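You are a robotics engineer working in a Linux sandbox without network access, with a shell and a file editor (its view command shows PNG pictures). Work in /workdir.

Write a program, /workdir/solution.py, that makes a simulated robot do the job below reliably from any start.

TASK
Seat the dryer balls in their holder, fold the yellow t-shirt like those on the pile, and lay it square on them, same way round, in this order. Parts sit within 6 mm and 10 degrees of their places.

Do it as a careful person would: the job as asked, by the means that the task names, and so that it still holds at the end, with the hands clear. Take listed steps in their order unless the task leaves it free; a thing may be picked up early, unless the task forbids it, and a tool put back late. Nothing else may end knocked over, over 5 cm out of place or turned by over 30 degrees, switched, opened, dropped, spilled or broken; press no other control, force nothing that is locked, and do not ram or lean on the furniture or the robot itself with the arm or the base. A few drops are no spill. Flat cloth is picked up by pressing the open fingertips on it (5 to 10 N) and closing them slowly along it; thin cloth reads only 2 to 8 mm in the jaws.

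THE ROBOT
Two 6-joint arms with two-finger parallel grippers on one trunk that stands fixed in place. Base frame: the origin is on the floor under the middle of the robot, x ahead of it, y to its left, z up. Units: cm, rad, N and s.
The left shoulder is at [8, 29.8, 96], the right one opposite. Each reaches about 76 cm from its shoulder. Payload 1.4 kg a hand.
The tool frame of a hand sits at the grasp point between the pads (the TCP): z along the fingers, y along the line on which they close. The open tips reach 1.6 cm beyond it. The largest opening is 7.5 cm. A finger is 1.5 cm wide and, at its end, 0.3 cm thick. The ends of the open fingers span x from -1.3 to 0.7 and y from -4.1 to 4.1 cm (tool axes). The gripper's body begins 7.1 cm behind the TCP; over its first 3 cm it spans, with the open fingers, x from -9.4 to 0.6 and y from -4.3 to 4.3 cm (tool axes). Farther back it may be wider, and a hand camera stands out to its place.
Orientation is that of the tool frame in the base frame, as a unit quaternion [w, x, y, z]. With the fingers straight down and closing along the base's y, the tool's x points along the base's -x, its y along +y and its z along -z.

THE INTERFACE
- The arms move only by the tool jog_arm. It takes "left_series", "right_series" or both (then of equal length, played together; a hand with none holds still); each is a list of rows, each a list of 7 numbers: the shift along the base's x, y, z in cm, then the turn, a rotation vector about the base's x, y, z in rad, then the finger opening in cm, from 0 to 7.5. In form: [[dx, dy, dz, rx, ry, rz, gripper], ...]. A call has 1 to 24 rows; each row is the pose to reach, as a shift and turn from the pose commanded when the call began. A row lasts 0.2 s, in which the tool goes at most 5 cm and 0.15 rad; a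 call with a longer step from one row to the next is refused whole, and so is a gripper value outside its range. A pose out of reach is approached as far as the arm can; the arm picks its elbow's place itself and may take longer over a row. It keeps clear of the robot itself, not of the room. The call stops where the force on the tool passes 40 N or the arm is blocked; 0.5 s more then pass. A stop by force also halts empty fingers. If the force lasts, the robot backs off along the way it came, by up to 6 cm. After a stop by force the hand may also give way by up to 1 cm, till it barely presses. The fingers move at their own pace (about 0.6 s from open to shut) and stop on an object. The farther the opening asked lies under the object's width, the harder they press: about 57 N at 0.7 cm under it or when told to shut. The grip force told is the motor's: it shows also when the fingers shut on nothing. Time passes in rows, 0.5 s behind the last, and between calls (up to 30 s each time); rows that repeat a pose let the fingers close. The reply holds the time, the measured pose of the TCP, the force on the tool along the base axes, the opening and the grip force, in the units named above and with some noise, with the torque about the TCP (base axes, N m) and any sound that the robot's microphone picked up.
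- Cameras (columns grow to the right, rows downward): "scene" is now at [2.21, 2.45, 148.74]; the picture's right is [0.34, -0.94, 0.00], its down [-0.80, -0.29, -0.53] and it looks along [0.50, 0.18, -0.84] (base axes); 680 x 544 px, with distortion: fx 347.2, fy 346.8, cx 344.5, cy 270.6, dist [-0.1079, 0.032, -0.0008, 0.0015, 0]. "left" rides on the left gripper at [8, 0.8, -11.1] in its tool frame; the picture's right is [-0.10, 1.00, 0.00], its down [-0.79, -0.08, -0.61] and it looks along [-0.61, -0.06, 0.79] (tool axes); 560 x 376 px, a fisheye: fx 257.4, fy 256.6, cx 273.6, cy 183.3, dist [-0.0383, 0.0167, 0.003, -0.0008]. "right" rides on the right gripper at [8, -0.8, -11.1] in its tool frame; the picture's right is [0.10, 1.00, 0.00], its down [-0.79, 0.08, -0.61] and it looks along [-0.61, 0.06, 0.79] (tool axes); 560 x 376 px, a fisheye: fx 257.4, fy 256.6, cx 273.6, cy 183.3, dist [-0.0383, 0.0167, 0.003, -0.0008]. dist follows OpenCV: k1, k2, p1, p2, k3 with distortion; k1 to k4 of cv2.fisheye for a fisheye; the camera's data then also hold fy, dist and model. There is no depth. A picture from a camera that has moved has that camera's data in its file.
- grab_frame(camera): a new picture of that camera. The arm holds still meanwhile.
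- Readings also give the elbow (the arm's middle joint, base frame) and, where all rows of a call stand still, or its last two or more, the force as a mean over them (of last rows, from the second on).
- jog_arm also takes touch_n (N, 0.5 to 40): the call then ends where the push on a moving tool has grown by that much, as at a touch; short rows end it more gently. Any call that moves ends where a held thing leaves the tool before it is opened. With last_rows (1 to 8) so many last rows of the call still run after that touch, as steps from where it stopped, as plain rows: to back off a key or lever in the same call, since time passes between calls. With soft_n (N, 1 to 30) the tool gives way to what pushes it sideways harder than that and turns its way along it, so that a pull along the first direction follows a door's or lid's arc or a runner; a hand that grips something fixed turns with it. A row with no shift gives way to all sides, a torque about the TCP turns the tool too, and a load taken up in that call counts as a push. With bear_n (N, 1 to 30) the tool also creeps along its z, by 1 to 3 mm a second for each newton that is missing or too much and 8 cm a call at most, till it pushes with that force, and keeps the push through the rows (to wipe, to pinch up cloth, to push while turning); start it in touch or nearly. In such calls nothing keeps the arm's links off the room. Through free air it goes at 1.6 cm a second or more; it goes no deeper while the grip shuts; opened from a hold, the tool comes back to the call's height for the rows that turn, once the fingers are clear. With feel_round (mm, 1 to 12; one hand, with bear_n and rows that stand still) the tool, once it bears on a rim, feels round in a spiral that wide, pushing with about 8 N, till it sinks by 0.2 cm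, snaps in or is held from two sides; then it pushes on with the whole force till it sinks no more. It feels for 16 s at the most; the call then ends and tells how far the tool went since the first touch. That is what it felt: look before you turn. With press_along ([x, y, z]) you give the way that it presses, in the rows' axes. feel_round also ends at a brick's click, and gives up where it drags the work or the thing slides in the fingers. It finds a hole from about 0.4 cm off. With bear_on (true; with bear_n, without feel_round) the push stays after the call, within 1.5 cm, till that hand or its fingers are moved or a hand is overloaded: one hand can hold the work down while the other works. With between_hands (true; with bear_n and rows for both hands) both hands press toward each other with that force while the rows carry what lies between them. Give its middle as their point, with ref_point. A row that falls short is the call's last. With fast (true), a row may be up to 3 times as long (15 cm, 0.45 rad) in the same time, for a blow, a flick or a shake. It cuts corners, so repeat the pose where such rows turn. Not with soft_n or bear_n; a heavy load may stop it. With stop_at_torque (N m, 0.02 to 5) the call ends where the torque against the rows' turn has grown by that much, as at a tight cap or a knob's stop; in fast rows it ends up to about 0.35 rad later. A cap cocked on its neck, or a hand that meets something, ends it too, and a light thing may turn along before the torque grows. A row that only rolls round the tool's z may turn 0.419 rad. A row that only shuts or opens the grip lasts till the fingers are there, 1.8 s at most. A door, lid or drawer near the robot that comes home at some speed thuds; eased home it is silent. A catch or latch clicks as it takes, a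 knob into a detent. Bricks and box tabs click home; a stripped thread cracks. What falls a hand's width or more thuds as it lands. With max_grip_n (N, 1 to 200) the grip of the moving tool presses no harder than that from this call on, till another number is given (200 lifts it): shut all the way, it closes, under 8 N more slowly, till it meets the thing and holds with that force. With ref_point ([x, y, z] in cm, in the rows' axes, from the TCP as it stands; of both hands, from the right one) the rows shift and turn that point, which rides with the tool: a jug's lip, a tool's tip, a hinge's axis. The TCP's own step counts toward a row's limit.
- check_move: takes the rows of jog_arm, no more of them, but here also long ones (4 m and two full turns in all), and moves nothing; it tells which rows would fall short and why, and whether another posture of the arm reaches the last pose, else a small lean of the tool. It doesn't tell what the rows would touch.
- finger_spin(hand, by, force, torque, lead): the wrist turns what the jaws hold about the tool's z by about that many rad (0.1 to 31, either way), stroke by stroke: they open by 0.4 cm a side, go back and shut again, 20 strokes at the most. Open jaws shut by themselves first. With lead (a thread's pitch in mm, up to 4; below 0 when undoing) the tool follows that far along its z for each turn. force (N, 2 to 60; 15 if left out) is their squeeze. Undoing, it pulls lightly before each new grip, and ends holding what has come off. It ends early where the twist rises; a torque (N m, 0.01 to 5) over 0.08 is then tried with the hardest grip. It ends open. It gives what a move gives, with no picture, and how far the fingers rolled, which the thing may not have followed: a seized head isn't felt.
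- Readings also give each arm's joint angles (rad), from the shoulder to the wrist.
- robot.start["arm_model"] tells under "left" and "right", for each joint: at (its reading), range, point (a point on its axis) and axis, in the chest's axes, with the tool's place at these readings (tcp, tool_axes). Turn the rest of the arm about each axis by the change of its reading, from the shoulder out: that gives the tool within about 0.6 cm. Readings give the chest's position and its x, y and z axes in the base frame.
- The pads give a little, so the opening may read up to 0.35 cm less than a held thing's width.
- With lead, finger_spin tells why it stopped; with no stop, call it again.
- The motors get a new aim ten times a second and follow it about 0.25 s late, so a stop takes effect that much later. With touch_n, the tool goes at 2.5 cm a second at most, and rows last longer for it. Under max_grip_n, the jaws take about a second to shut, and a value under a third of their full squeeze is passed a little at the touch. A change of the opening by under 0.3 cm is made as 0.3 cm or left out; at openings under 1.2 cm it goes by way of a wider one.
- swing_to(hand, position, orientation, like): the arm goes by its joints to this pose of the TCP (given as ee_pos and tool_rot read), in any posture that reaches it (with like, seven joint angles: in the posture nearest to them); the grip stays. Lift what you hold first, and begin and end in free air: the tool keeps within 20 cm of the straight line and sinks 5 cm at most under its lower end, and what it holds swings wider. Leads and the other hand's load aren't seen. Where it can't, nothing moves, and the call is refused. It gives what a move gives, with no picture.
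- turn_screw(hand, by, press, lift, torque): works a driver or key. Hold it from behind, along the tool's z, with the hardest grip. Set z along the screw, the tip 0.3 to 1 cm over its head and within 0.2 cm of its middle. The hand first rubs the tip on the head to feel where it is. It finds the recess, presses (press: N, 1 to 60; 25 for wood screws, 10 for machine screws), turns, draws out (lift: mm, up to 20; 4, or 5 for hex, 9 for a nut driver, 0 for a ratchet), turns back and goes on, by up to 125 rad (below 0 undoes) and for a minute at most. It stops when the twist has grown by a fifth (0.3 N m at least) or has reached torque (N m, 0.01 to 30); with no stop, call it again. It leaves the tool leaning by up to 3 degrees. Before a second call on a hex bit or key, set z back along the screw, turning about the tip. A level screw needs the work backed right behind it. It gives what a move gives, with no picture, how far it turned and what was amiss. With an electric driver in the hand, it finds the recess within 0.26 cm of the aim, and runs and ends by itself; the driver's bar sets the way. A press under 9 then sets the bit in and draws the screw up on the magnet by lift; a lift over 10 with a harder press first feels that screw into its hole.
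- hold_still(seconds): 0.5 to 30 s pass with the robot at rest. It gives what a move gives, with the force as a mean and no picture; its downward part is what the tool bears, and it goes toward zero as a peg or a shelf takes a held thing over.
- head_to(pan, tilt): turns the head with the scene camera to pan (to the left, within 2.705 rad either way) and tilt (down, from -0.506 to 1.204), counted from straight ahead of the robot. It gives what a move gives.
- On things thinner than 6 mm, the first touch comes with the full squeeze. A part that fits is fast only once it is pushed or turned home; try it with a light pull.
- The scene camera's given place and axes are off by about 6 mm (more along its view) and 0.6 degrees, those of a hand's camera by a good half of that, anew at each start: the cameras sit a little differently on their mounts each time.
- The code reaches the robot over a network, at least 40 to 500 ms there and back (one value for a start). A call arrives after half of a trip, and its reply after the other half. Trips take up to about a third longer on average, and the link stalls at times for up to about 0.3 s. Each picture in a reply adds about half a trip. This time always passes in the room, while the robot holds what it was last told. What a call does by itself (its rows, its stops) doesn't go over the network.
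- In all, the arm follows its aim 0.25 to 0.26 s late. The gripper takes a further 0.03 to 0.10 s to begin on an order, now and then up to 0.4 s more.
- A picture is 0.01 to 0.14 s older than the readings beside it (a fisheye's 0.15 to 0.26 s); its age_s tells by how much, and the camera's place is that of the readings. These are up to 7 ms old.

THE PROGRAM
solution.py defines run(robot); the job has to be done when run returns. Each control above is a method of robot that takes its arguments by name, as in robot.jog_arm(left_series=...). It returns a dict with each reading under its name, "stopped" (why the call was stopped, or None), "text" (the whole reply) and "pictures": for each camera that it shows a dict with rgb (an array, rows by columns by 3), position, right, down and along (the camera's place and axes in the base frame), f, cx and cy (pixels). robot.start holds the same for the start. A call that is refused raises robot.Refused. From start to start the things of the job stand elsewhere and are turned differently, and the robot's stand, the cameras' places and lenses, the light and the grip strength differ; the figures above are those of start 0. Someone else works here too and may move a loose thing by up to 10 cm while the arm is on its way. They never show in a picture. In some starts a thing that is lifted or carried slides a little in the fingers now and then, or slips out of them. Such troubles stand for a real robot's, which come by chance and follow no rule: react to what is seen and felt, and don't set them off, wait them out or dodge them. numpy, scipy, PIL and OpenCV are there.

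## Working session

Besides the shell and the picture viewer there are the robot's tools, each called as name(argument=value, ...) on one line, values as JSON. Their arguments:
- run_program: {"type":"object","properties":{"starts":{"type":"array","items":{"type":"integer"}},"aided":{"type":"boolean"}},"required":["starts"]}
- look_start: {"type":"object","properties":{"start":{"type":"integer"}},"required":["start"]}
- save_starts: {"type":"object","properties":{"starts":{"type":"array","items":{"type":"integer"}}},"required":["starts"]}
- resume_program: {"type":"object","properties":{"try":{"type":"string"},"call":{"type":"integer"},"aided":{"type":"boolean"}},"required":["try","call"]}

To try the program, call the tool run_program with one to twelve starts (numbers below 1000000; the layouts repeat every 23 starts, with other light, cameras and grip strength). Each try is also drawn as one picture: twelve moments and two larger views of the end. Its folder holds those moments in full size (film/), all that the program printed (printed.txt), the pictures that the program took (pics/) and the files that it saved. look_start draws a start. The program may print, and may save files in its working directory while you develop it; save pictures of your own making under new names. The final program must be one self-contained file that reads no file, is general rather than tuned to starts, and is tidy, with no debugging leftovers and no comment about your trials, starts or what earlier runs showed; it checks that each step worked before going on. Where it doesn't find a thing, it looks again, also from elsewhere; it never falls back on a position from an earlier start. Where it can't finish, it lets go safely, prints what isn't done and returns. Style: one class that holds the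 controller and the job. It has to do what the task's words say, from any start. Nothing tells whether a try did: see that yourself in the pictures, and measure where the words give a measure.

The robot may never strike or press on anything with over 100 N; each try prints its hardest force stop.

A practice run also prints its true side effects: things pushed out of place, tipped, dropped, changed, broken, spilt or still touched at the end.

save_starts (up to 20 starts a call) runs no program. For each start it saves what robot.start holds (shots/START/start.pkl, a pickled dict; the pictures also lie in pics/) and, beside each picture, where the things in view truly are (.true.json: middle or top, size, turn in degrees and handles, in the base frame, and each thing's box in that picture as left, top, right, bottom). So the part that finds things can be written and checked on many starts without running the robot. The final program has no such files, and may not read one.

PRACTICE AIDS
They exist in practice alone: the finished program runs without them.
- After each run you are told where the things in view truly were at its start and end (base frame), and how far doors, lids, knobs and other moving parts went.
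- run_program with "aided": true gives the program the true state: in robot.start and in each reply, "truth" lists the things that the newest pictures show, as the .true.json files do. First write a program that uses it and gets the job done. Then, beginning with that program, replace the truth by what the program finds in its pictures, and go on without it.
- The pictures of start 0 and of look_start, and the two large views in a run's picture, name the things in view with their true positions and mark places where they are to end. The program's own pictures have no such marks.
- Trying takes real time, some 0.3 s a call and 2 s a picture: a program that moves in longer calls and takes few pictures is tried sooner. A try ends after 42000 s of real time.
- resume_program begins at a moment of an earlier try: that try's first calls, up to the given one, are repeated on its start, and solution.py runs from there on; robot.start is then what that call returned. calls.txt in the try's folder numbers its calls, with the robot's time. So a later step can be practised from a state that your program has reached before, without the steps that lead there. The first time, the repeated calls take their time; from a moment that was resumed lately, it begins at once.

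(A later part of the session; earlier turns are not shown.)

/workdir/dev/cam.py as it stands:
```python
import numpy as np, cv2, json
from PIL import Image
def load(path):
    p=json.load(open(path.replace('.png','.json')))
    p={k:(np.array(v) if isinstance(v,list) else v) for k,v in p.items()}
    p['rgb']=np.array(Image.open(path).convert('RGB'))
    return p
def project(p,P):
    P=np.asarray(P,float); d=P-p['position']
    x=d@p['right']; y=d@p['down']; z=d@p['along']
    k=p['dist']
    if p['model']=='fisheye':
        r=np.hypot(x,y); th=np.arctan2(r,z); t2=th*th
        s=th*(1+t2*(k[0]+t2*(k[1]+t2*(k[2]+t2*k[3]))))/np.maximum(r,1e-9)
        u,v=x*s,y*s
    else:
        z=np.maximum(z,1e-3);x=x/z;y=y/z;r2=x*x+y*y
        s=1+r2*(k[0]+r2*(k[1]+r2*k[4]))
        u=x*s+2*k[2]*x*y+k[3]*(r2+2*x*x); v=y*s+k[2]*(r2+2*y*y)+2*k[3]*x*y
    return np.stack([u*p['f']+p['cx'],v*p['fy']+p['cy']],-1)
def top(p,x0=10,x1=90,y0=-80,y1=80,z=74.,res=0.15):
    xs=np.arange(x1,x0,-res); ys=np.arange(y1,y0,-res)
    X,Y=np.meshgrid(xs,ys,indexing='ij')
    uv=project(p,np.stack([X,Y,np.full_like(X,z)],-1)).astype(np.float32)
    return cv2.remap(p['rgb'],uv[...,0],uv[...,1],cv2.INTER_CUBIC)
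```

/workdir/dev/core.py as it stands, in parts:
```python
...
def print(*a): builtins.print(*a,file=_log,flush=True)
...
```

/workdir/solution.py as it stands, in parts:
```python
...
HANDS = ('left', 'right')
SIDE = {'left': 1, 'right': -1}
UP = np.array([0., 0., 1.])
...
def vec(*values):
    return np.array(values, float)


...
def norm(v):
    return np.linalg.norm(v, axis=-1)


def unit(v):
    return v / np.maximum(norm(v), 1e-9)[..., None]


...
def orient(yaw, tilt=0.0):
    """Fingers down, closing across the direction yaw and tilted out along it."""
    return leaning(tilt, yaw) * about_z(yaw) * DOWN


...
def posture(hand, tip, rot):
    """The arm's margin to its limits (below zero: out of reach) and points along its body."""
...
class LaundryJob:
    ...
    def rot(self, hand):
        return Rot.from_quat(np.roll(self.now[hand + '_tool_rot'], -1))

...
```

View /tmp/a.png

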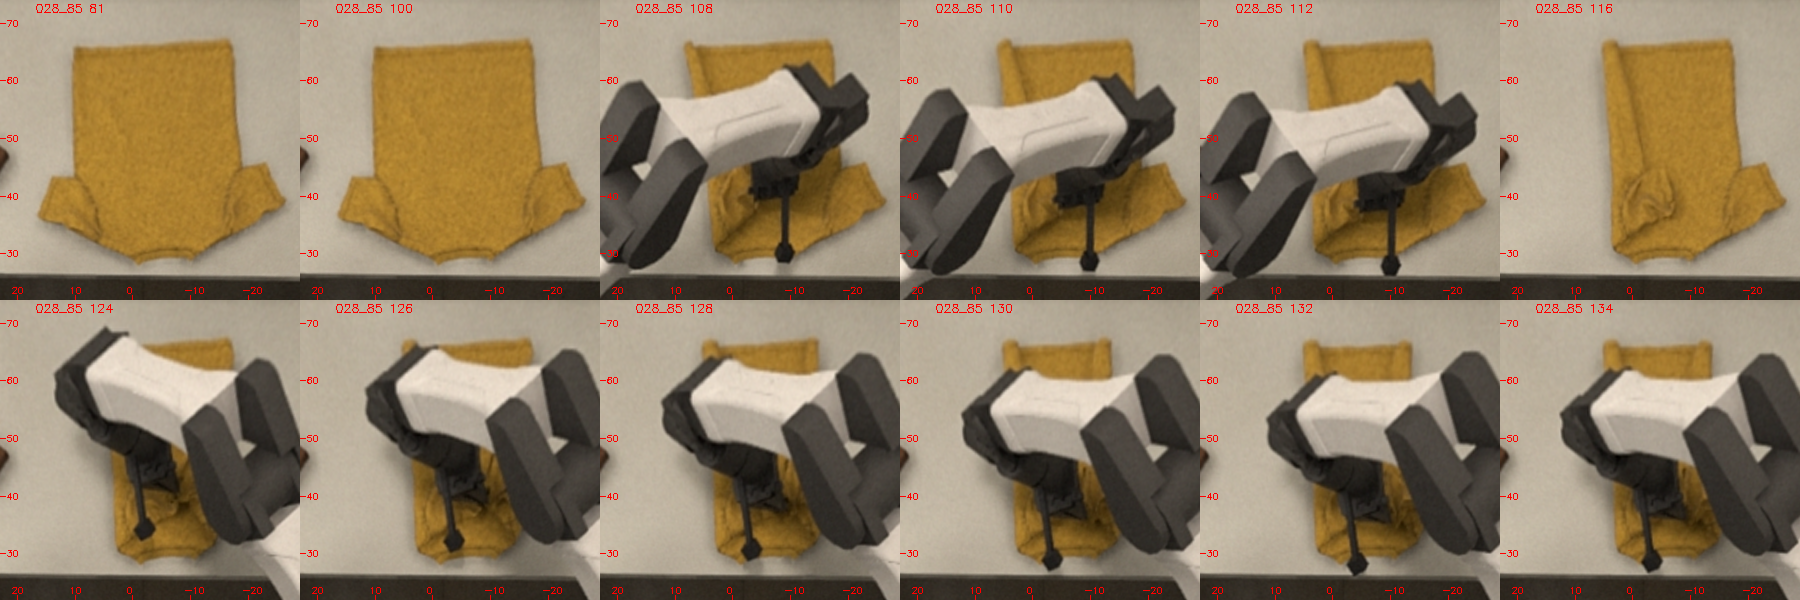

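```bash
cd /workdir && cat > dev/shadow.py <<'E'
import sys; sys.path.insert(0,'/workdir/dev')
from cam import load
g={}; exec(open('/workdir/solution.py').read(),g); globals().update(g)
cam=vec(2.2,0,148.7)
print(load('/workdir/runs/028_start85/pics/124_scene.png')['position'])
def hidden(hand,tip,rot,pts):
    m,body=posture(hand,tip,rot)
    if body is None: return None,m
    j4,w=body[3],body[4]
    S=[(p,4) for p in body[:3]]+[(j4+(w-j4)*k,4.3) for k in (0,.33,.66,1)]+[(tip+rot.apply(k),r) for k,r in (([-4,0,-12],5),([-4,0,-17],4.5),([-1,0,-6],2.5),([5,0,-13],1),([8,0,-13],1.5))]
    d=unit(pts-cam); h=np.zeros(len(pts),bool)
    for p,r in S: h|=norm(np.cross(d,p-cam))<r
    return h,m
def show(hand,lane,hem,roll,pitch,yaw=0):
    tip=vec(hem-29.5,lane,76.6); rot=Rot.from_euler('xy',(-roll*SIDE[hand],-pitch),degrees=True)*orient(yaw*SIDE[hand])
    st=np.arange(0,33,1.); pts=np.c_[hem-st,st*0+lane+9*SIDE[hand],st*0+74.6]
    h,m=hidden(hand,tip,rot,pts)
    return ('unreach'.ljust(33) if h is None else ''.join('#' if x else '.' for x in h))+('!' if m<0.05 else ' ')
print(orient(0).apply(UP),(Rot.from_euler('xy',(30,-12),degrees=True)*orient(0)).apply(UP))
for roll,pitch in ((-30,12),(0,0),(30,12),(30,30),(45,0),(45,20),(55,10),(55,25),(20,45)):
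    print('roll',roll,'pitch',pitch)
    for lane in (-16,-4,10): print('  ',str(lane).rjust(3),*[show(h,lane,hem,roll,pitch) for hem in (63,69) for h in HANDS])
E
python3 dev/shadow.py
```

```text
[  3.    0.  149.2]
[ 0.  0. -1.] [ 0.2  0.5 -0.8]
roll -30 pitch 12
   -16 unreach                          ! .....###################.........  unreach                          ! ....#####################........ 
    -4 unreach                          ! ............################.....  unreach                          ! ...............###############... 
    10 .........#################.......  unreach                          ! ..........##################.....  unreach                          !
roll 0 pitch 0
   -16 unreach                          ! #####################............  unreach                          ! ####################............. 
    -4 ..##################.............  ################.................  .####################............  ################................. 
    10 ################.................  .......###############...........  ##############...................  unreach                          !
roll 30 pitch 12
   -16 .........################........  ...............#############.....  ......##################.........  .............##############...... 
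    -4 ............###############......  ..............##############...##  ..........################.......  ............###############...### 
    10 ..............##############....#  ...........###############.......  .............##############...###  .......##################........ 
roll 30 pitch 30
   -16 ...................#############.  ...................#############.  ................##############...  ..................#############.. 
    -4 ...................#############.  ..................##############.  .................##############..  .................##############.. 
    10 ...................#############.  ...................#############.  .................##############..  .................##############.. 
roll 45 pitch 0
   -16 ...........###############....#.#  ...............###########.......  ..........################...#.##  ..............###########........ 
    -4 .............##############...#.#  ..............############.......  ............##############...#.##  ............##############....... 
    10 ..............############.......  .............##############..####  .............#############.......  ...........###############..##### 
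roll 45 pitch 20
   -16 ................#############....  ...................##########....  ...............##############....  ..................##########..... 
    -4 ................##############...  .................#############...  ...............##############....  ................#############.... 
    10 ..................###########....  .................#############...  ................############.....  ...............##############.... 
roll 55 pitch 10
   -16 ................#############...#  ...................#########.....  ..............##############...##  ..................##########..... 
    -4 ................############.....  .................###########.....  ...............#############.....  ................###########...... 
    10 ..................##########.....  ................############.....  .................##########......  ..............##############..... 
roll 55 pitch 25
   -16 ..................#############..  .....................########....  ................##############...  ....................#########.... 
    -4 ..................############...  ...................###########...  .................#############...  ..................###########.... 
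    10 ....................#########....  ..................#############..  ...................##########....  ................##############... 
roll 20 pitch 45
   -16 ..........................#######  .......................##########  ........................#########  .....................############ 
    -4 ..........................#######  ........................#########  ........................#########  ......................########### 
    10 .......................##########  ..........................#######  .....................############  ........................######### 
```

```bash
cd /workdir && sed -i 's/^for roll,pitch in .*/for roll,pitch in ((-25,45),(-15,40),(-15,46),(0,36),(0,43)):/' dev/shadow.py && python3 dev/shadow.py | tail -20
```

```text
roll -25 pitch 45
   -16 unreach                          ! .....................############  unreach                          ! ....................############# 
    -4 .........................########  ......................###########  .........................########  ......................########### 
    10 ....................#############  ..............................###! ...................##############  unreach                          !
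roll -15 pitch 40
   -16 unreach                          ! ......................###########  unreach                          ! ....................############# 
    -4 ......................###########  ....................#############  .....................############  ...................############## 
    10 .....................############  ..........................#######  ...................##############  .........................######## 
roll -15 pitch 46
   -16 unreach                          ! .........................########  unreach                          ! ........................######### 
    -4 ........................#########  .......................##########  .......................##########  ......................########### 
    10 ........................#########  ............................#####  ......................###########  ...........................###### 
roll 0 pitch 36
   -16 ......................###########  ......................###########  ......................###########  ....................############# 
    -4 ....................#############  ....................#############  ..................###############  ..................############### 
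    10 .....................############  ......................###########  ..................###############  ...................############## 
roll 0 pitch 43
   -16 .........................########  .........................########  .........................########  .......................########## 
    -4 .......................##########  .........................########  ......................###########  .......................########## 
    10 ..........................#######  .........................########  ........................#########  .......................########## 
```

```bash
cd /workdir && ls && wc -l src/*.py && cat src/a_head.py
```

```text
build.py
dev
pics
runs
shots
solution.py
src
src_v1
start0
  244 src/a_head.py
  252 src/b_move.py
  316 src/c_see.py
  417 src/d_job.py
 1229 total
"""Seat the dryer balls, fold the yellow t-shirt and lay it on the pile.

Lengths are in cm and angles in degrees. Things are located with the scene camera; just before a
hand takes or sets down something, its own camera tells how far its readings are off at that place.
A hand's position is that of the middle of its fingertips.
"""
import itertools
from types import SimpleNamespace
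import os, time, builtins  #DBG

import cv2
import numpy as np
from scipy import ndimage
from scipy.spatial.transform import Rotation as Rot

HANDS = ('left', 'right')
SIDE = {'left': 1, 'right': -1}
UP = np.array([0., 0., 1.])
TIP = np.array([-0.3, 0., 1.6])  # middle of the fingertips, tool axes
DOWN = Rot.from_matrix(np.diag([-1., 1., -1.]))
# Outer corners of the gripper's body and of its camera, from the fingertips.
BULK = np.array([[10, 0, -11.5], [-9.1, 4.3, -8.7], [-9.1, -4.3, -8.7], [0.9, 4.3, -8.7], [0.9, -4.3, -8.7]])
JOINT_RANGES = np.array([[-2.58, 3.01], [-1.53, 2.05], [0.035, 3.05],
                         [-1.535, 1.535], [0.035, 3.10], [-2.059, 2.059]])
HEAD_TILT = 0.95
# How far below a touch to aim for a press of some 6 N, by the distance from the shoulder.
PRESS_DEPTH = ((32, 46, 58, 63), (0.9, 1.3, 2.1, 2.6))

TABLE, TABLE_DEPTH = 74.0, 52.0
BALL_RADIUS, BALL_Z, SEATED_Z = 2.42, TABLE + 2.35, TABLE + 2.9
HOLDER_HALF, HOLDER_TOP = (10.0, 3.6), TABLE + 2.1
CUPS, CUP_RADIUS = np.array([[-6.4, 0], [0, 0], [6.4, 0]]), 2.55
BALL_GRIP, BALL_TO_TIP = 4.0, np.array([0, 0, 0.9])
PILE_TOP = TABLE + 4.1
# Half the outline of a folded shirt, from the collar round to the fold.
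FOLDED_OUTLINE = [(8.9, 0), (9.3, 4.4), (8.3, 6), (7.2, 8), (5.8, 8.7), (2, 8.6), (-3, 8.2),
                  (-7.8, 8.2), (-8.8, 6.8), (-9.4, 3), (-9.6, 0)]
SHIRT_WIDTH, SHIRT_LENGTH, SHIRT_AREA = 28.0, 37.5, 1095.0
DRAWBAR = 13.0  # from the hand to where a half-lifted folded shirt drags
FOLD_LINE = np.array([8.1, 8.5])  # from the shirt's middle to a side's fold, at the hem and at the sleeve
SLEEVE_AT = 28.0  # from the hem
OVERLAP = 2.0  # of the collar beyond the hem in a folded shirt
np.set_printoptions(precision=1, suppress=True, linewidth=170)  #DBG
_log = open('log.txt', 'a') if '_start' in os.getcwd() else None  #DBG
def note(*a): builtins.print(*[round(float(x), 2) if isinstance(x, (float, np.floating)) else x for x in a], file=_log, flush=True)  #DBG


def vec(*values):
    return np.array(values, float)


def at(point, z):
    return vec(point[0], point[1], z)


def level(points, z):
    """Points of the plane, raised to the height z."""
    return np.concatenate([points, np.broadcast_to(z, points.shape[:-1])[..., None]], -1)


def norm(v):
    return np.linalg.norm(v, axis=-1)


def unit(v):
    return v / np.maximum(norm(v), 1e-9)[..., None]


def perp(u):
    return vec(-u[1], u[0])


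def heading(u):
    return np.degrees(np.arctan2(u[1], u[0]))


def toward(angle):
    return vec(np.cos(np.radians(angle)), np.sin(np.radians(angle)))


def wrap(angle):
    return (angle + 180) % 360 - 180


def grid(half, step):
    """Offsets that fill a square, one a row."""
    line = np.arange(-half, half + step / 2, step)
    return np.stack(np.meshgrid(line, line), -1).reshape(-1, 2)


def placed(points, centre, yaw):
    """Points given along and across a thing, in the base frame."""
    u = toward(yaw)
    return centre + np.asarray(points, float) @ np.array([u, perp(u)])


def about_z(angle):
    return Rot.from_euler('z', angle, degrees=True)


def leaning(tilt, direction):
    """The turn that swings a hanging tool's tips out in the given direction."""
    return Rot.from_rotvec(at(-perp(toward(direction)), 0) * np.radians(tilt))


def orient(yaw, tilt=0.0):
    """Fingers down, closing across the direction yaw and tilted out along it."""
    return leaning(tilt, yaw) * about_z(yaw) * DOWN


def tilt_of(rot):
    return np.degrees(np.arccos(np.clip(-rot.apply(UP)[2], -1, 1)))


def shoulder(hand):
    return vec(6, 30 * SIDE[hand], 96)


def azimuth(hand, point):
    return heading(point[:2] - shoulder(hand)[:2])


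def distance(hand, points):
    return norm(points[..., :2] - shoulder(hand)[:2])


def posture(hand, tip, rot):
    """The arm's margin to its limits (below zero: out of reach) and points along its body."""
    upper, fore = 26.4, 25.224
    axes, side, origin = rot.as_matrix(), SIDE[hand], shoulder(hand)
    wrist = tip - axes @ (TIP + vec(4.4, 0, 16.63)) - origin
    out = unit(at(wrist, 0))
    across, z = at(perp(out), 0), axes[:, 2]
    pitch = np.arctan2(-z[2], z @ out)
    pitch += 2 * np.pi * (pitch < -2.0)
    radius, height = wrist @ out - 2 - 7.4 * np.cos(pitch), wrist[2] + 7.4 * np.sin(pitch)
    span = np.hypot(radius, height)
    if span > upper + fore - 0.05:
        return -1, None
    bend = np.arccos(np.clip((span ** 2 - upper ** 2 - fore ** 2) / (2 * upper * fore), -1, 1))
    lift = np.arctan2(radius, height) - np.arctan2(fore * np.sin(bend), upper + fore * np.cos(bend))
    zero = np.cross(across, UP * np.sin(pitch) - out * np.cos(pitch))
    joints = vec(-side * np.arctan2(out[1], out[0]), lift, bend + 0.2402,
                 pitch - lift - bend - 0.2402 + np.pi / 2,
                 np.pi / 2 + side * np.arcsin(np.clip(z @ across, -1, 1)),
                 -side * np.arctan2(np.cross(zero, -axes[:, 0]) @ z, -zero @ axes[:, 0]))
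    margin = min(np.min(joints - JOINT_RANGES[:, 0]), np.min(JOINT_RANGES[:, 1] - joints),
                 (upper + fore - span) / 25)
    elbow = origin + out * (2 + upper * np.sin(lift)) + UP * upper * np.cos(lift)
    forearm = origin + out * (2 + radius) + UP * height - elbow
    body = [elbow + forearm * k for k in (0.25, 0.5, 0.75, 1)] + [origin + wrist]
    body += [tip + axes @ k for k in ([-4, 0, -12], [5, 0, -13], [-4, 0, -17])]
    return margin, np.array(body)


def within_reach(hand, tip, rot):
    """The orientation, tilted away from the shoulder as little as reach needs; else None."""
    best, found = 0.03, None
    for tilt in range(0, 110, 3):
        tilted = leaning(tilt, azimuth(hand, tip)) * rot
        margin = posture(hand, tip, tilted)[0]
        if margin > 0.1:
            return tilted
        if margin > best + 0.004:
            best, found = margin, tilted
    return found


def project(picture, points):
    """Pixel positions of points in the base frame."""
    rays = np.asarray(points, float) - picture['position']
    x, y, z = (rays @ picture[axis] for axis in ('right', 'down', 'along'))
    k = picture['dist']
    if picture['model'] == 'fisheye':
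        radius = np.maximum(np.hypot(x, y), 1e-9)
        angle = np.arctan2(radius, z)
        scale = angle * np.polyval([k[3], k[2], k[1], k[0], 1], angle ** 2) / radius
        u, v = x * scale, y * scale
    else:
        x, y = x / np.maximum(z, 1e-3), y / np.maximum(z, 1e-3)
        r2 = x * x + y * y
        scale = np.polyval([k[4], k[1], k[0], 1], r2)
        u = x * scale + 2 * k[2] * x * y + k[3] * (r2 + 2 * x * x)
        v = y * scale + k[2] * (r2 + 2 * y * y) + 2 * k[3] * x * y
    return np.stack([u * picture['f'] + picture['cx'], v * picture['fy'] + picture['cy']], -1)


def sample(picture, layer, points):
    """What a layer of the picture holds where the points appear; NaN outside the picture."""
    pixels = project(picture, points)
    flat = pixels.reshape(-1, 2).astype(np.float32)
    padded = np.resize(flat, (len(flat) // 1000 + 1, 1000, 2))
    values = cv2.remap(picture[layer], padded, None, cv2.INTER_LINEAR, borderValue=(np.nan,) * 4)
    depth = picture[layer].shape[2:]
    return values.reshape(-1, *depth)[:len(flat)].reshape(*pixels.shape[:-1], *depth)


def develop(picture, hidden=None):
    """Adds colour layers, taken relative to the table's grey so that the light drops out."""
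    log = np.log(cv2.GaussianBlur(picture['rgb'].astype(np.float32), (0, 0), 0.6) + 6)
    colour = np.dstack([log[..., 0] - log[..., 1], log[..., 1] - log[..., 2], log[..., 1]])
    grey = (abs(colour[..., 0] - 0.05) < 0.2) & (abs(colour[..., 1] - 0.1) < 0.25)
    if grey.any():
        grey &= colour[..., 2] >= np.percentile(colour[..., 2][grey], 60)
        colour -= np.median(colour[grey], 0)
    red, yellow, _ = np.moveaxis(colour, -1, 0)
    layers = {
        'colour': colour,
        'yellow': (yellow > 0.4) & (red < 0.65 * yellow) & (red > -0.1),
        'wood': np.clip((red - 0.06) / 0.16, 0, 1) * (yellow < 1.5 * red) * (yellow > 0.35 * red),
        'red': np.clip((red - 0.15) / 0.4, 0, 1) * (yellow < 0.4 * red)}
    for name, layer in layers.items():
        layers[name] = layer.astype(np.float32)
        if hidden is not None:
            layers[name][hidden] = np.nan
    return {**picture, **layers}


def from_above(picture, layer, low, high, z, step):
    """A layer redrawn as seen from above on the level z, and the place of each of its cells."""
    xy = np.stack(np.meshgrid(np.arange(low[0], high[0], step), np.arange(low[1], high[1], step),
                              indexing='ij'), -1)
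    return sample(picture, layer, level(xy, z)), xy


def towing_path(start, first, goal, last, allowed):
    """Points and headings for a hand that tows a thing, turning it from heading first to last.

    The thing's tail follows a curve, as wide as the points that are allowed to the hand permit.
    """
    t = np.linspace(0, 1, 400)[:, None]
    begin, end = start - DRAWBAR * toward(first), goal - DRAWBAR * toward(last)
    for bend in np.array([0.4, 0.32, 0.24, 0.17, 0.1, 0.05]) * norm(end - begin):
        tail = ((1 - t) ** 3 * begin + 3 * t * (1 - t) ** 2 * (begin + 0.2 * norm(end - begin) * toward(first))
                + 3 * t * t * (1 - t) * (end - bend * toward(last)) + t ** 3 * end)
        ahead = unit(np.gradient(tail, axis=0))
        points = tail + DRAWBAR * ahead
        if allowed(points).all():
            break
    gone = np.r_[0, np.cumsum(norm(np.diff(points, axis=0)))]
    picks = np.searchsorted(gone, np.linspace(0, gone[-1] - 1e-6, 11))
    note('  tow bend', bend, 'ok', allowed(points).all(), 'len', gone[-1], 'max x', points[:, 0].max(), 'r', distance('right', points).max())  #DBG
    return points[picks], heading(ahead[picks].T), gone[picks]
```

```bash
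cd /workdir && cat src/b_move.py
```

```text
class LaundryJob:
    """The robot's controller and the job it does."""

    def __init__(self, robot):
        self.robot, self.now = robot, robot.start
        self.aim = {hand: (self.tip(hand), self.rot(hand), min(self.opening(hand), 7.5)) for hand in HANDS}
        self.sag = {hand: np.zeros(3) for hand in HANDS}  # reading less command
        self.shift = {}  # for each hand: reading less place in the scene picture
        self.wide = set()  # hands that rest far out to the side
        self.obstacles = np.empty((0, 3))
        self.scene = self.edge = self.holder = self.pile = self.shirt = self.lane = self.hem = self.front = None
        self.t0 = time.time()  #DBG

    # ------------------------------------------------------------------ moving

    def rot(self, hand):
        return Rot.from_quat(np.roll(self.now[hand + '_tool_rot'], -1))

    def tip(self, hand):
        return self.now[hand + '_ee_pos'] + self.rot(hand).apply(TIP)

    def opening(self, hand):
        return self.now[hand + '_opening']

    def shift_of(self, hand):
        """The hand's known offset from the scene picture, or else the other hand's."""
        return self.shift.get(hand, next(iter(self.shift.values()), np.zeros(2)))

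    def learn_shift(self, hand, seen):
        self.shift[hand] = 0.4 * self.shift.get(hand, seen) + 0.6 * seen

    def series(self, poses):
        """The rows of jog_arm for each hand's poses."""
        rows = {}
        for hand, path in poses.items():
            origin = self.aim[hand][0] - self.aim[hand][1].apply(TIP)
            rows[hand + '_series'] = [
                np.r_[tip - rot.apply(TIP) - origin, (rot * self.aim[hand][1].inv()).as_rotvec(), grip].tolist()
                for tip, rot, grip in path]
        return rows

    def steps(self, paths, speed):
        """The way points, cut into steps that fit a row and keep the hands in time."""
        poses = {hand: [self.aim[hand]] for hand in paths}
        for stage in zip(*paths.values()):
            legs, count = {}, 1
            for hand, (tip, rot, grip, *pace) in zip(paths, stage):
                start = poses[hand][-1]
                way = np.zeros(3) if tip is None else tip - self.sag[hand] - start[0]
                turn = np.zeros(3) if rot is None else (rot * start[1].inv()).as_rotvec()
                legs[hand] = start, way, turn, start[2] if grip is None else grip
                count = max(count, int(np.ceil(max(norm(way) / min(speed, *pace, 4.7), norm(turn) / 0.14))))
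            for hand, (start, way, turn, grip) in legs.items():
                poses[hand] += [(start[0] + way * k, Rot.from_rotvec(turn * k) * start[1], grip)
                                for k in np.arange(1, count + 1) / count]
        return {hand: path[1:] for hand, path in poses.items()}

    def move(self, paths, speed=4.7, free=True):
        """Takes the hands through their way points (tip, rot, opening[, speed]); None keeps a value.

        free tells that the hands end in the air. Returns False if they ran into something.
        """
        poses = self.steps(paths, speed)
        while any(poses.values()):
            part = {hand: path[:24] for hand, path in poses.items()}
            self.now = self.robot.jog_arm(**self.series(part))
            done, stopped = len(part[next(iter(part))]), self.now['stopped']
            if stopped:
                done = 1 + np.argmin(sum(norm([pose[0] for pose in path] - self.tip(hand))
                                         for hand, path in part.items()))
            self.aim.update({hand: path[done - 1] for hand, path in part.items()})
            poses = {hand: path[done:] for hand, path in poses.items()}
            if stopped or any('reach' in key for key in self.now):
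                note('  STOPPED', self.now['t'], stopped, [(k, v) for k, v in self.now.items() if 'reach' in k], [self.tip(h) for h in paths])  #DBG
                for hand in paths:
                    self.aim[hand] = (self.tip(hand) - self.sag[hand], self.rot(hand), self.aim[hand][2])
                if stopped and 'left the' not in stopped:
                    return False
                poses = self.steps({hand: [(tip + self.sag[hand], rot, grip) for tip, rot, grip in path]
                                    for hand, path in poses.items()}, 4.7)
        for hand in paths if free else ():
            tip, rot, grip = self.aim[hand]
            self.sag[hand] = self.tip(hand) - tip
            if (self.rot(hand) * rot.inv()).magnitude() > 0.1:
                note('  ROT OFF', hand, (self.rot(hand) * rot.inv()).magnitude())  #DBG
                self.aim[hand] = (tip, self.rot(hand), grip)
        return True

    @staticmethod
    def pose(hand, tip, rot, opening=None, *speed):
        """A way point whose orientation is tilted further where reach needs it."""
        tilted = within_reach(hand, tip, rot) if posture(hand, tip, rot)[0] < 0.03 else None
        return (tip, rot if tilted is None else tilted, opening, *speed)

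    def travel(self, hand, tip, rot, opening=None, start=None):
        """Two way points to a pose in the air, such that the wrist does not turn through its stop."""
        ends = [start or self.aim[hand], (tip, rot)]
        middle = (ends[0][0] + tip) / 2
        middle[2] = max(middle[2], min(max(ends[0][0][2], tip[2]), 90))
        turns = [(about_z(-azimuth(hand, end[0])) * end[1] * DOWN.inv()).as_rotvec() for end in ends]
        halfway = about_z(azimuth(hand, middle)) * Rot.from_rotvec(np.mean(turns, 0)) * DOWN
        return [self.pose(hand, middle, halfway), self.pose(hand, tip, rot, opening)]

    def park(self, *hands):
        """Lifts the hands and takes them out of the scene camera's way."""
        paths = {}
        for hand in hands:
            rest = vec(12, 48 * SIDE[hand], 100) if hand in self.wide else vec(19, 42 * SIDE[hand], 100)
            if norm(self.tip(hand) - rest) > 3:
                lifted = self.pose(hand, at(self.tip(hand), max(self.tip(hand)[2], 86)), self.aim[hand][1])
                paths[hand] = [lifted] + self.travel(hand, rest, orient(azimuth(hand, rest), 9), start=lifted)
        if paths:
            self.move(paths)

    def headroom(self, tip, rot):
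        """How far the gripper's body and camera stay above the table and what stands on it."""
        corners = tip + rot.apply(BULK)
        near = norm(corners[:, None, :2] - self.obstacles[:, :2]) < 3
        return np.min(corners[:, 2] - np.max(near * self.obstacles[:, 2], axis=1, initial=TABLE))

    def clear_pose(self, hand, tip, rot, *speed):
        """A way point that is in reach, raised where the gripper's bulk needs it."""
        rise = max(0, 1.2 - self.headroom(*self.pose(hand, tip, rot)[:2]))
        return self.pose(hand, tip + rise * UP, rot, None, *speed)

    def stances(self, hand, tips, yaw, turns, span, lean):
        """Ways to hold a hand along the tips, each as cost, orientations and points on the arm.

        tips[1] is where it takes hold; turns tells how the held thing has turned at each tip.
        """
        found = []
        for swing, tilt in itertools.product(range(-span, span + 1, 15), (0, 10, 20, 28, 36, 43)):
            first = orient(yaw + swing, tilt)
            margin = posture(hand, tips[1], first)[0]
            if margin < 0.04:
                continue
            rots = [first if k == 1 else within_reach(hand, tip, turn * first)
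                    for k, (tip, turn) in enumerate(zip(tips, turns))]
            if all(rot is not None for rot in rots):
                cost = abs(swing) + 0.7 * abs(tilt - lean) + 300 * max(0, 0.1 - margin)
                cost += 40 * max(0, 1.2 - min(map(self.headroom, tips, rots)))
                found.append((cost, rots, np.array([posture(hand, *pose)[1] for pose in zip(tips, rots)])))
        return found

    def choose_stance(self, tips, yaws, turns, span, lean=0):
        """The best orientations along each hand's tips that are in reach and keep the arms apart."""
        ranked = []
        for choice in itertools.product(*(self.stances(h, tips[h], yaws[h], turns, span, lean) for h in tips)):
            gap = norm(choice[0][2][:, :, None] - choice[1][2][:, None]).min() if len(choice) == 2 else 99
            ranked.append((sum(stance[0] for stance in choice) + 15 * max(0, 17 - gap), gap, choice))
        narrowest = 0
        for cost, gap, choice in sorted(ranked, key=lambda entry: entry[0]):
            if gap < narrowest:
                continue
            rots = {hand: stance[1] for hand, stance in zip(tips, choice)}
            rows = self.series({h: [(*pose, 4) for pose in zip(tips[h], rots[h])] for h in tips})
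            verdict = self.robot.check_move(**rows)['text']
            if 'short' not in verdict:
                note('  stance', [(round(heading(-r[1].apply([1, 0, 0]))), round(tilt_of(r[1])), round(tilt_of(r[-2]))) for r in rots.values()], 'gap', gap, 'cost', cost)  #DBG
                return rots
            note('   refused, gap', gap, 'cost', cost, verdict[:300])  #DBG
            narrowest = gap + 0.7 if len(choice) == 2 else 0
        note('  NO STANCE', [t[1] for t in tips.values()])  #DBG
        return None

    # ------------------------------------------------------------------ handling cloth

    def touch_down(self, targets):
        """Lowers the hands to their targets, and further, until each lags behind: it touches."""
        targets = dict(targets)
        self.move({hand: [(target + 1.4 * UP, None, None, 1.5), (target, None, None, 0.7)]
                   for hand, target in targets.items()}, free=False)
        for _ in range(4):
            hovering = [hand for hand in targets if self.tip(hand)[2] - targets[hand][2] < 0.5]
            if not hovering:
                break
            targets.update({hand: targets[hand] - 0.8 * UP for hand in hovering})
            self.move({hand: [(targets[hand], None, None, 0.7)] for hand in hovering}, free=False)
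        return targets

    def pinch(self, spots, tips, rots, width):
        """Presses the open fingertips on the cloth at the spots and closes them along it.

        Returns by how much each hand had to be moved from its planned tip to get there.
        """
        tilts = {hand: tilt_of(rots[hand][1]) for hand in spots}
        self.move({hand: self.travel(hand, tips[hand][0], rots[hand][0], width)
                   + [(tips[hand][1] + (3 + 0.03 * tilts[hand]) * UP, rots[hand][1], width, 3.5)]
                   for hand in spots})
        targets = self.touch_down({hand: tips[hand][1] + (0.03 * tilts[hand] - 0.6) * UP for hand in spots})
        paths, offsets = {}, {}
        for hand, spot in spots.items():
            seen = self.seen_shift(hand)
            if seen is not None and tilts[hand] < 15:
                self.learn_shift(hand, seen)
            goal = tips[hand][1][:2] if seen is None else spot[:2] + seen
            offsets[hand] = at(goal - tips[hand][1][:2], 0)
            skid = 0.015 * tilts[hand] * toward(azimuth(hand, goal))
            touch = at(targets[hand][:2] + goal - skid - self.tip(hand)[:2], self.tip(hand)[2])
            note('  touch', hand, self.tip(hand), 'target', targets[hand], 'goal', goal, self.now[hand + '_contact_force'])  #DBG
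            pressed = touch - np.interp(distance(hand, goal), *PRESS_DEPTH) * UP
            paths[hand] = [(at(targets[hand], touch[2] + 1.2), None, None), (touch + 1.2 * UP, None, None, 1),
                           (touch + 0.4 * UP, None, None), (pressed + 0.3 * UP, None, None, 0.8)]
            closing = [gap for gap in width - 0.8 * np.arange(1, 4) if gap > 1.2] + [0, 0, 0]
            paths[hand] += [(pressed - 0.2 * (k % 2) * UP, None, gap) for k, gap in enumerate(closing)]
        self.move(paths, free=False)
        for hand in spots: note('  closed', hand, self.now['t'], self.tip(hand), self.now[hand + '_contact_force'], self.opening(hand))  #DBG
        return offsets

    def holds_cloth(self, hands):
        return min(map(self.opening, hands)) > 0.08

    def grasp(self, routes, yaws, turns=None, width=3.5, span=30, lean=0):
        """Pinches the cloth at the start of each hand's route.

        Returns each hand's poses along the rest of its route, or None if the cloth was not caught.
        """
        tips = {hand: np.array([route[0] + 8 * UP, *route, route[-1] + 7 * UP]) + at(self.shift_of(hand), 0)
                for hand, route in routes.items()}
        turns = turns or [Rot.identity()] * len(routes[next(iter(routes))])
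        rots = self.choose_stance(tips, yaws, [turns[0], *turns, turns[-1]], span, lean)
        if rots is None:
            return None
        offsets = self.pinch({hand: route[0] for hand, route in routes.items()}, tips, rots, width)
        if not self.holds_cloth(routes):
            self.release(routes)
            return None
        return {hand: list(zip(tips[hand][2:-1] + offsets[hand], rots[hand][2:-1])) for hand in routes}

    def draw(self, poses, first, last, speed, offset=(0, 0)):
        """Takes the cloth through a slice of the poses, moved by the offset; tells if it is still held."""
        paths = {hand: [self.clear_pose(hand, tip + at(offset, 0), rot) for tip, rot in path[first:last]]
                 for hand, path in poses.items()}
        for path in paths.values() if last is None else ():
            path[-1] += (0.7 * speed,)
        held = self.move(paths, speed, free=False) and self.holds_cloth(poses)
        note('  drawn', held, self.now['t'], [(self.tip(h), self.opening(h), self.now[h + '_contact_force']) for h in poses])  #DBG
        return held

    def release(self, hands, away=None):
        """Lets go of the cloth and parks the hands; away is the way each of them leaves."""
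        paths = {}
        for hand in hands:
            tip, rot = self.aim[hand][0] + self.sag[hand], self.aim[hand][1]
            tip[2] = max(tip[2], self.tip(hand)[2] - 0.2)
            aside = at(away[hand], 0) if away else 0
            paths[hand] = [(tip + 0.2 * k * UP, None, 3.5) for k in (1, 2, 3)]
            paths[hand] += [self.pose(hand, tip + rise * UP + aside, rot, None, pace)
                            for rise, pace in ((2, 2), (7, 3.5))]
        self.move(paths)
        self.park(*hands)
```

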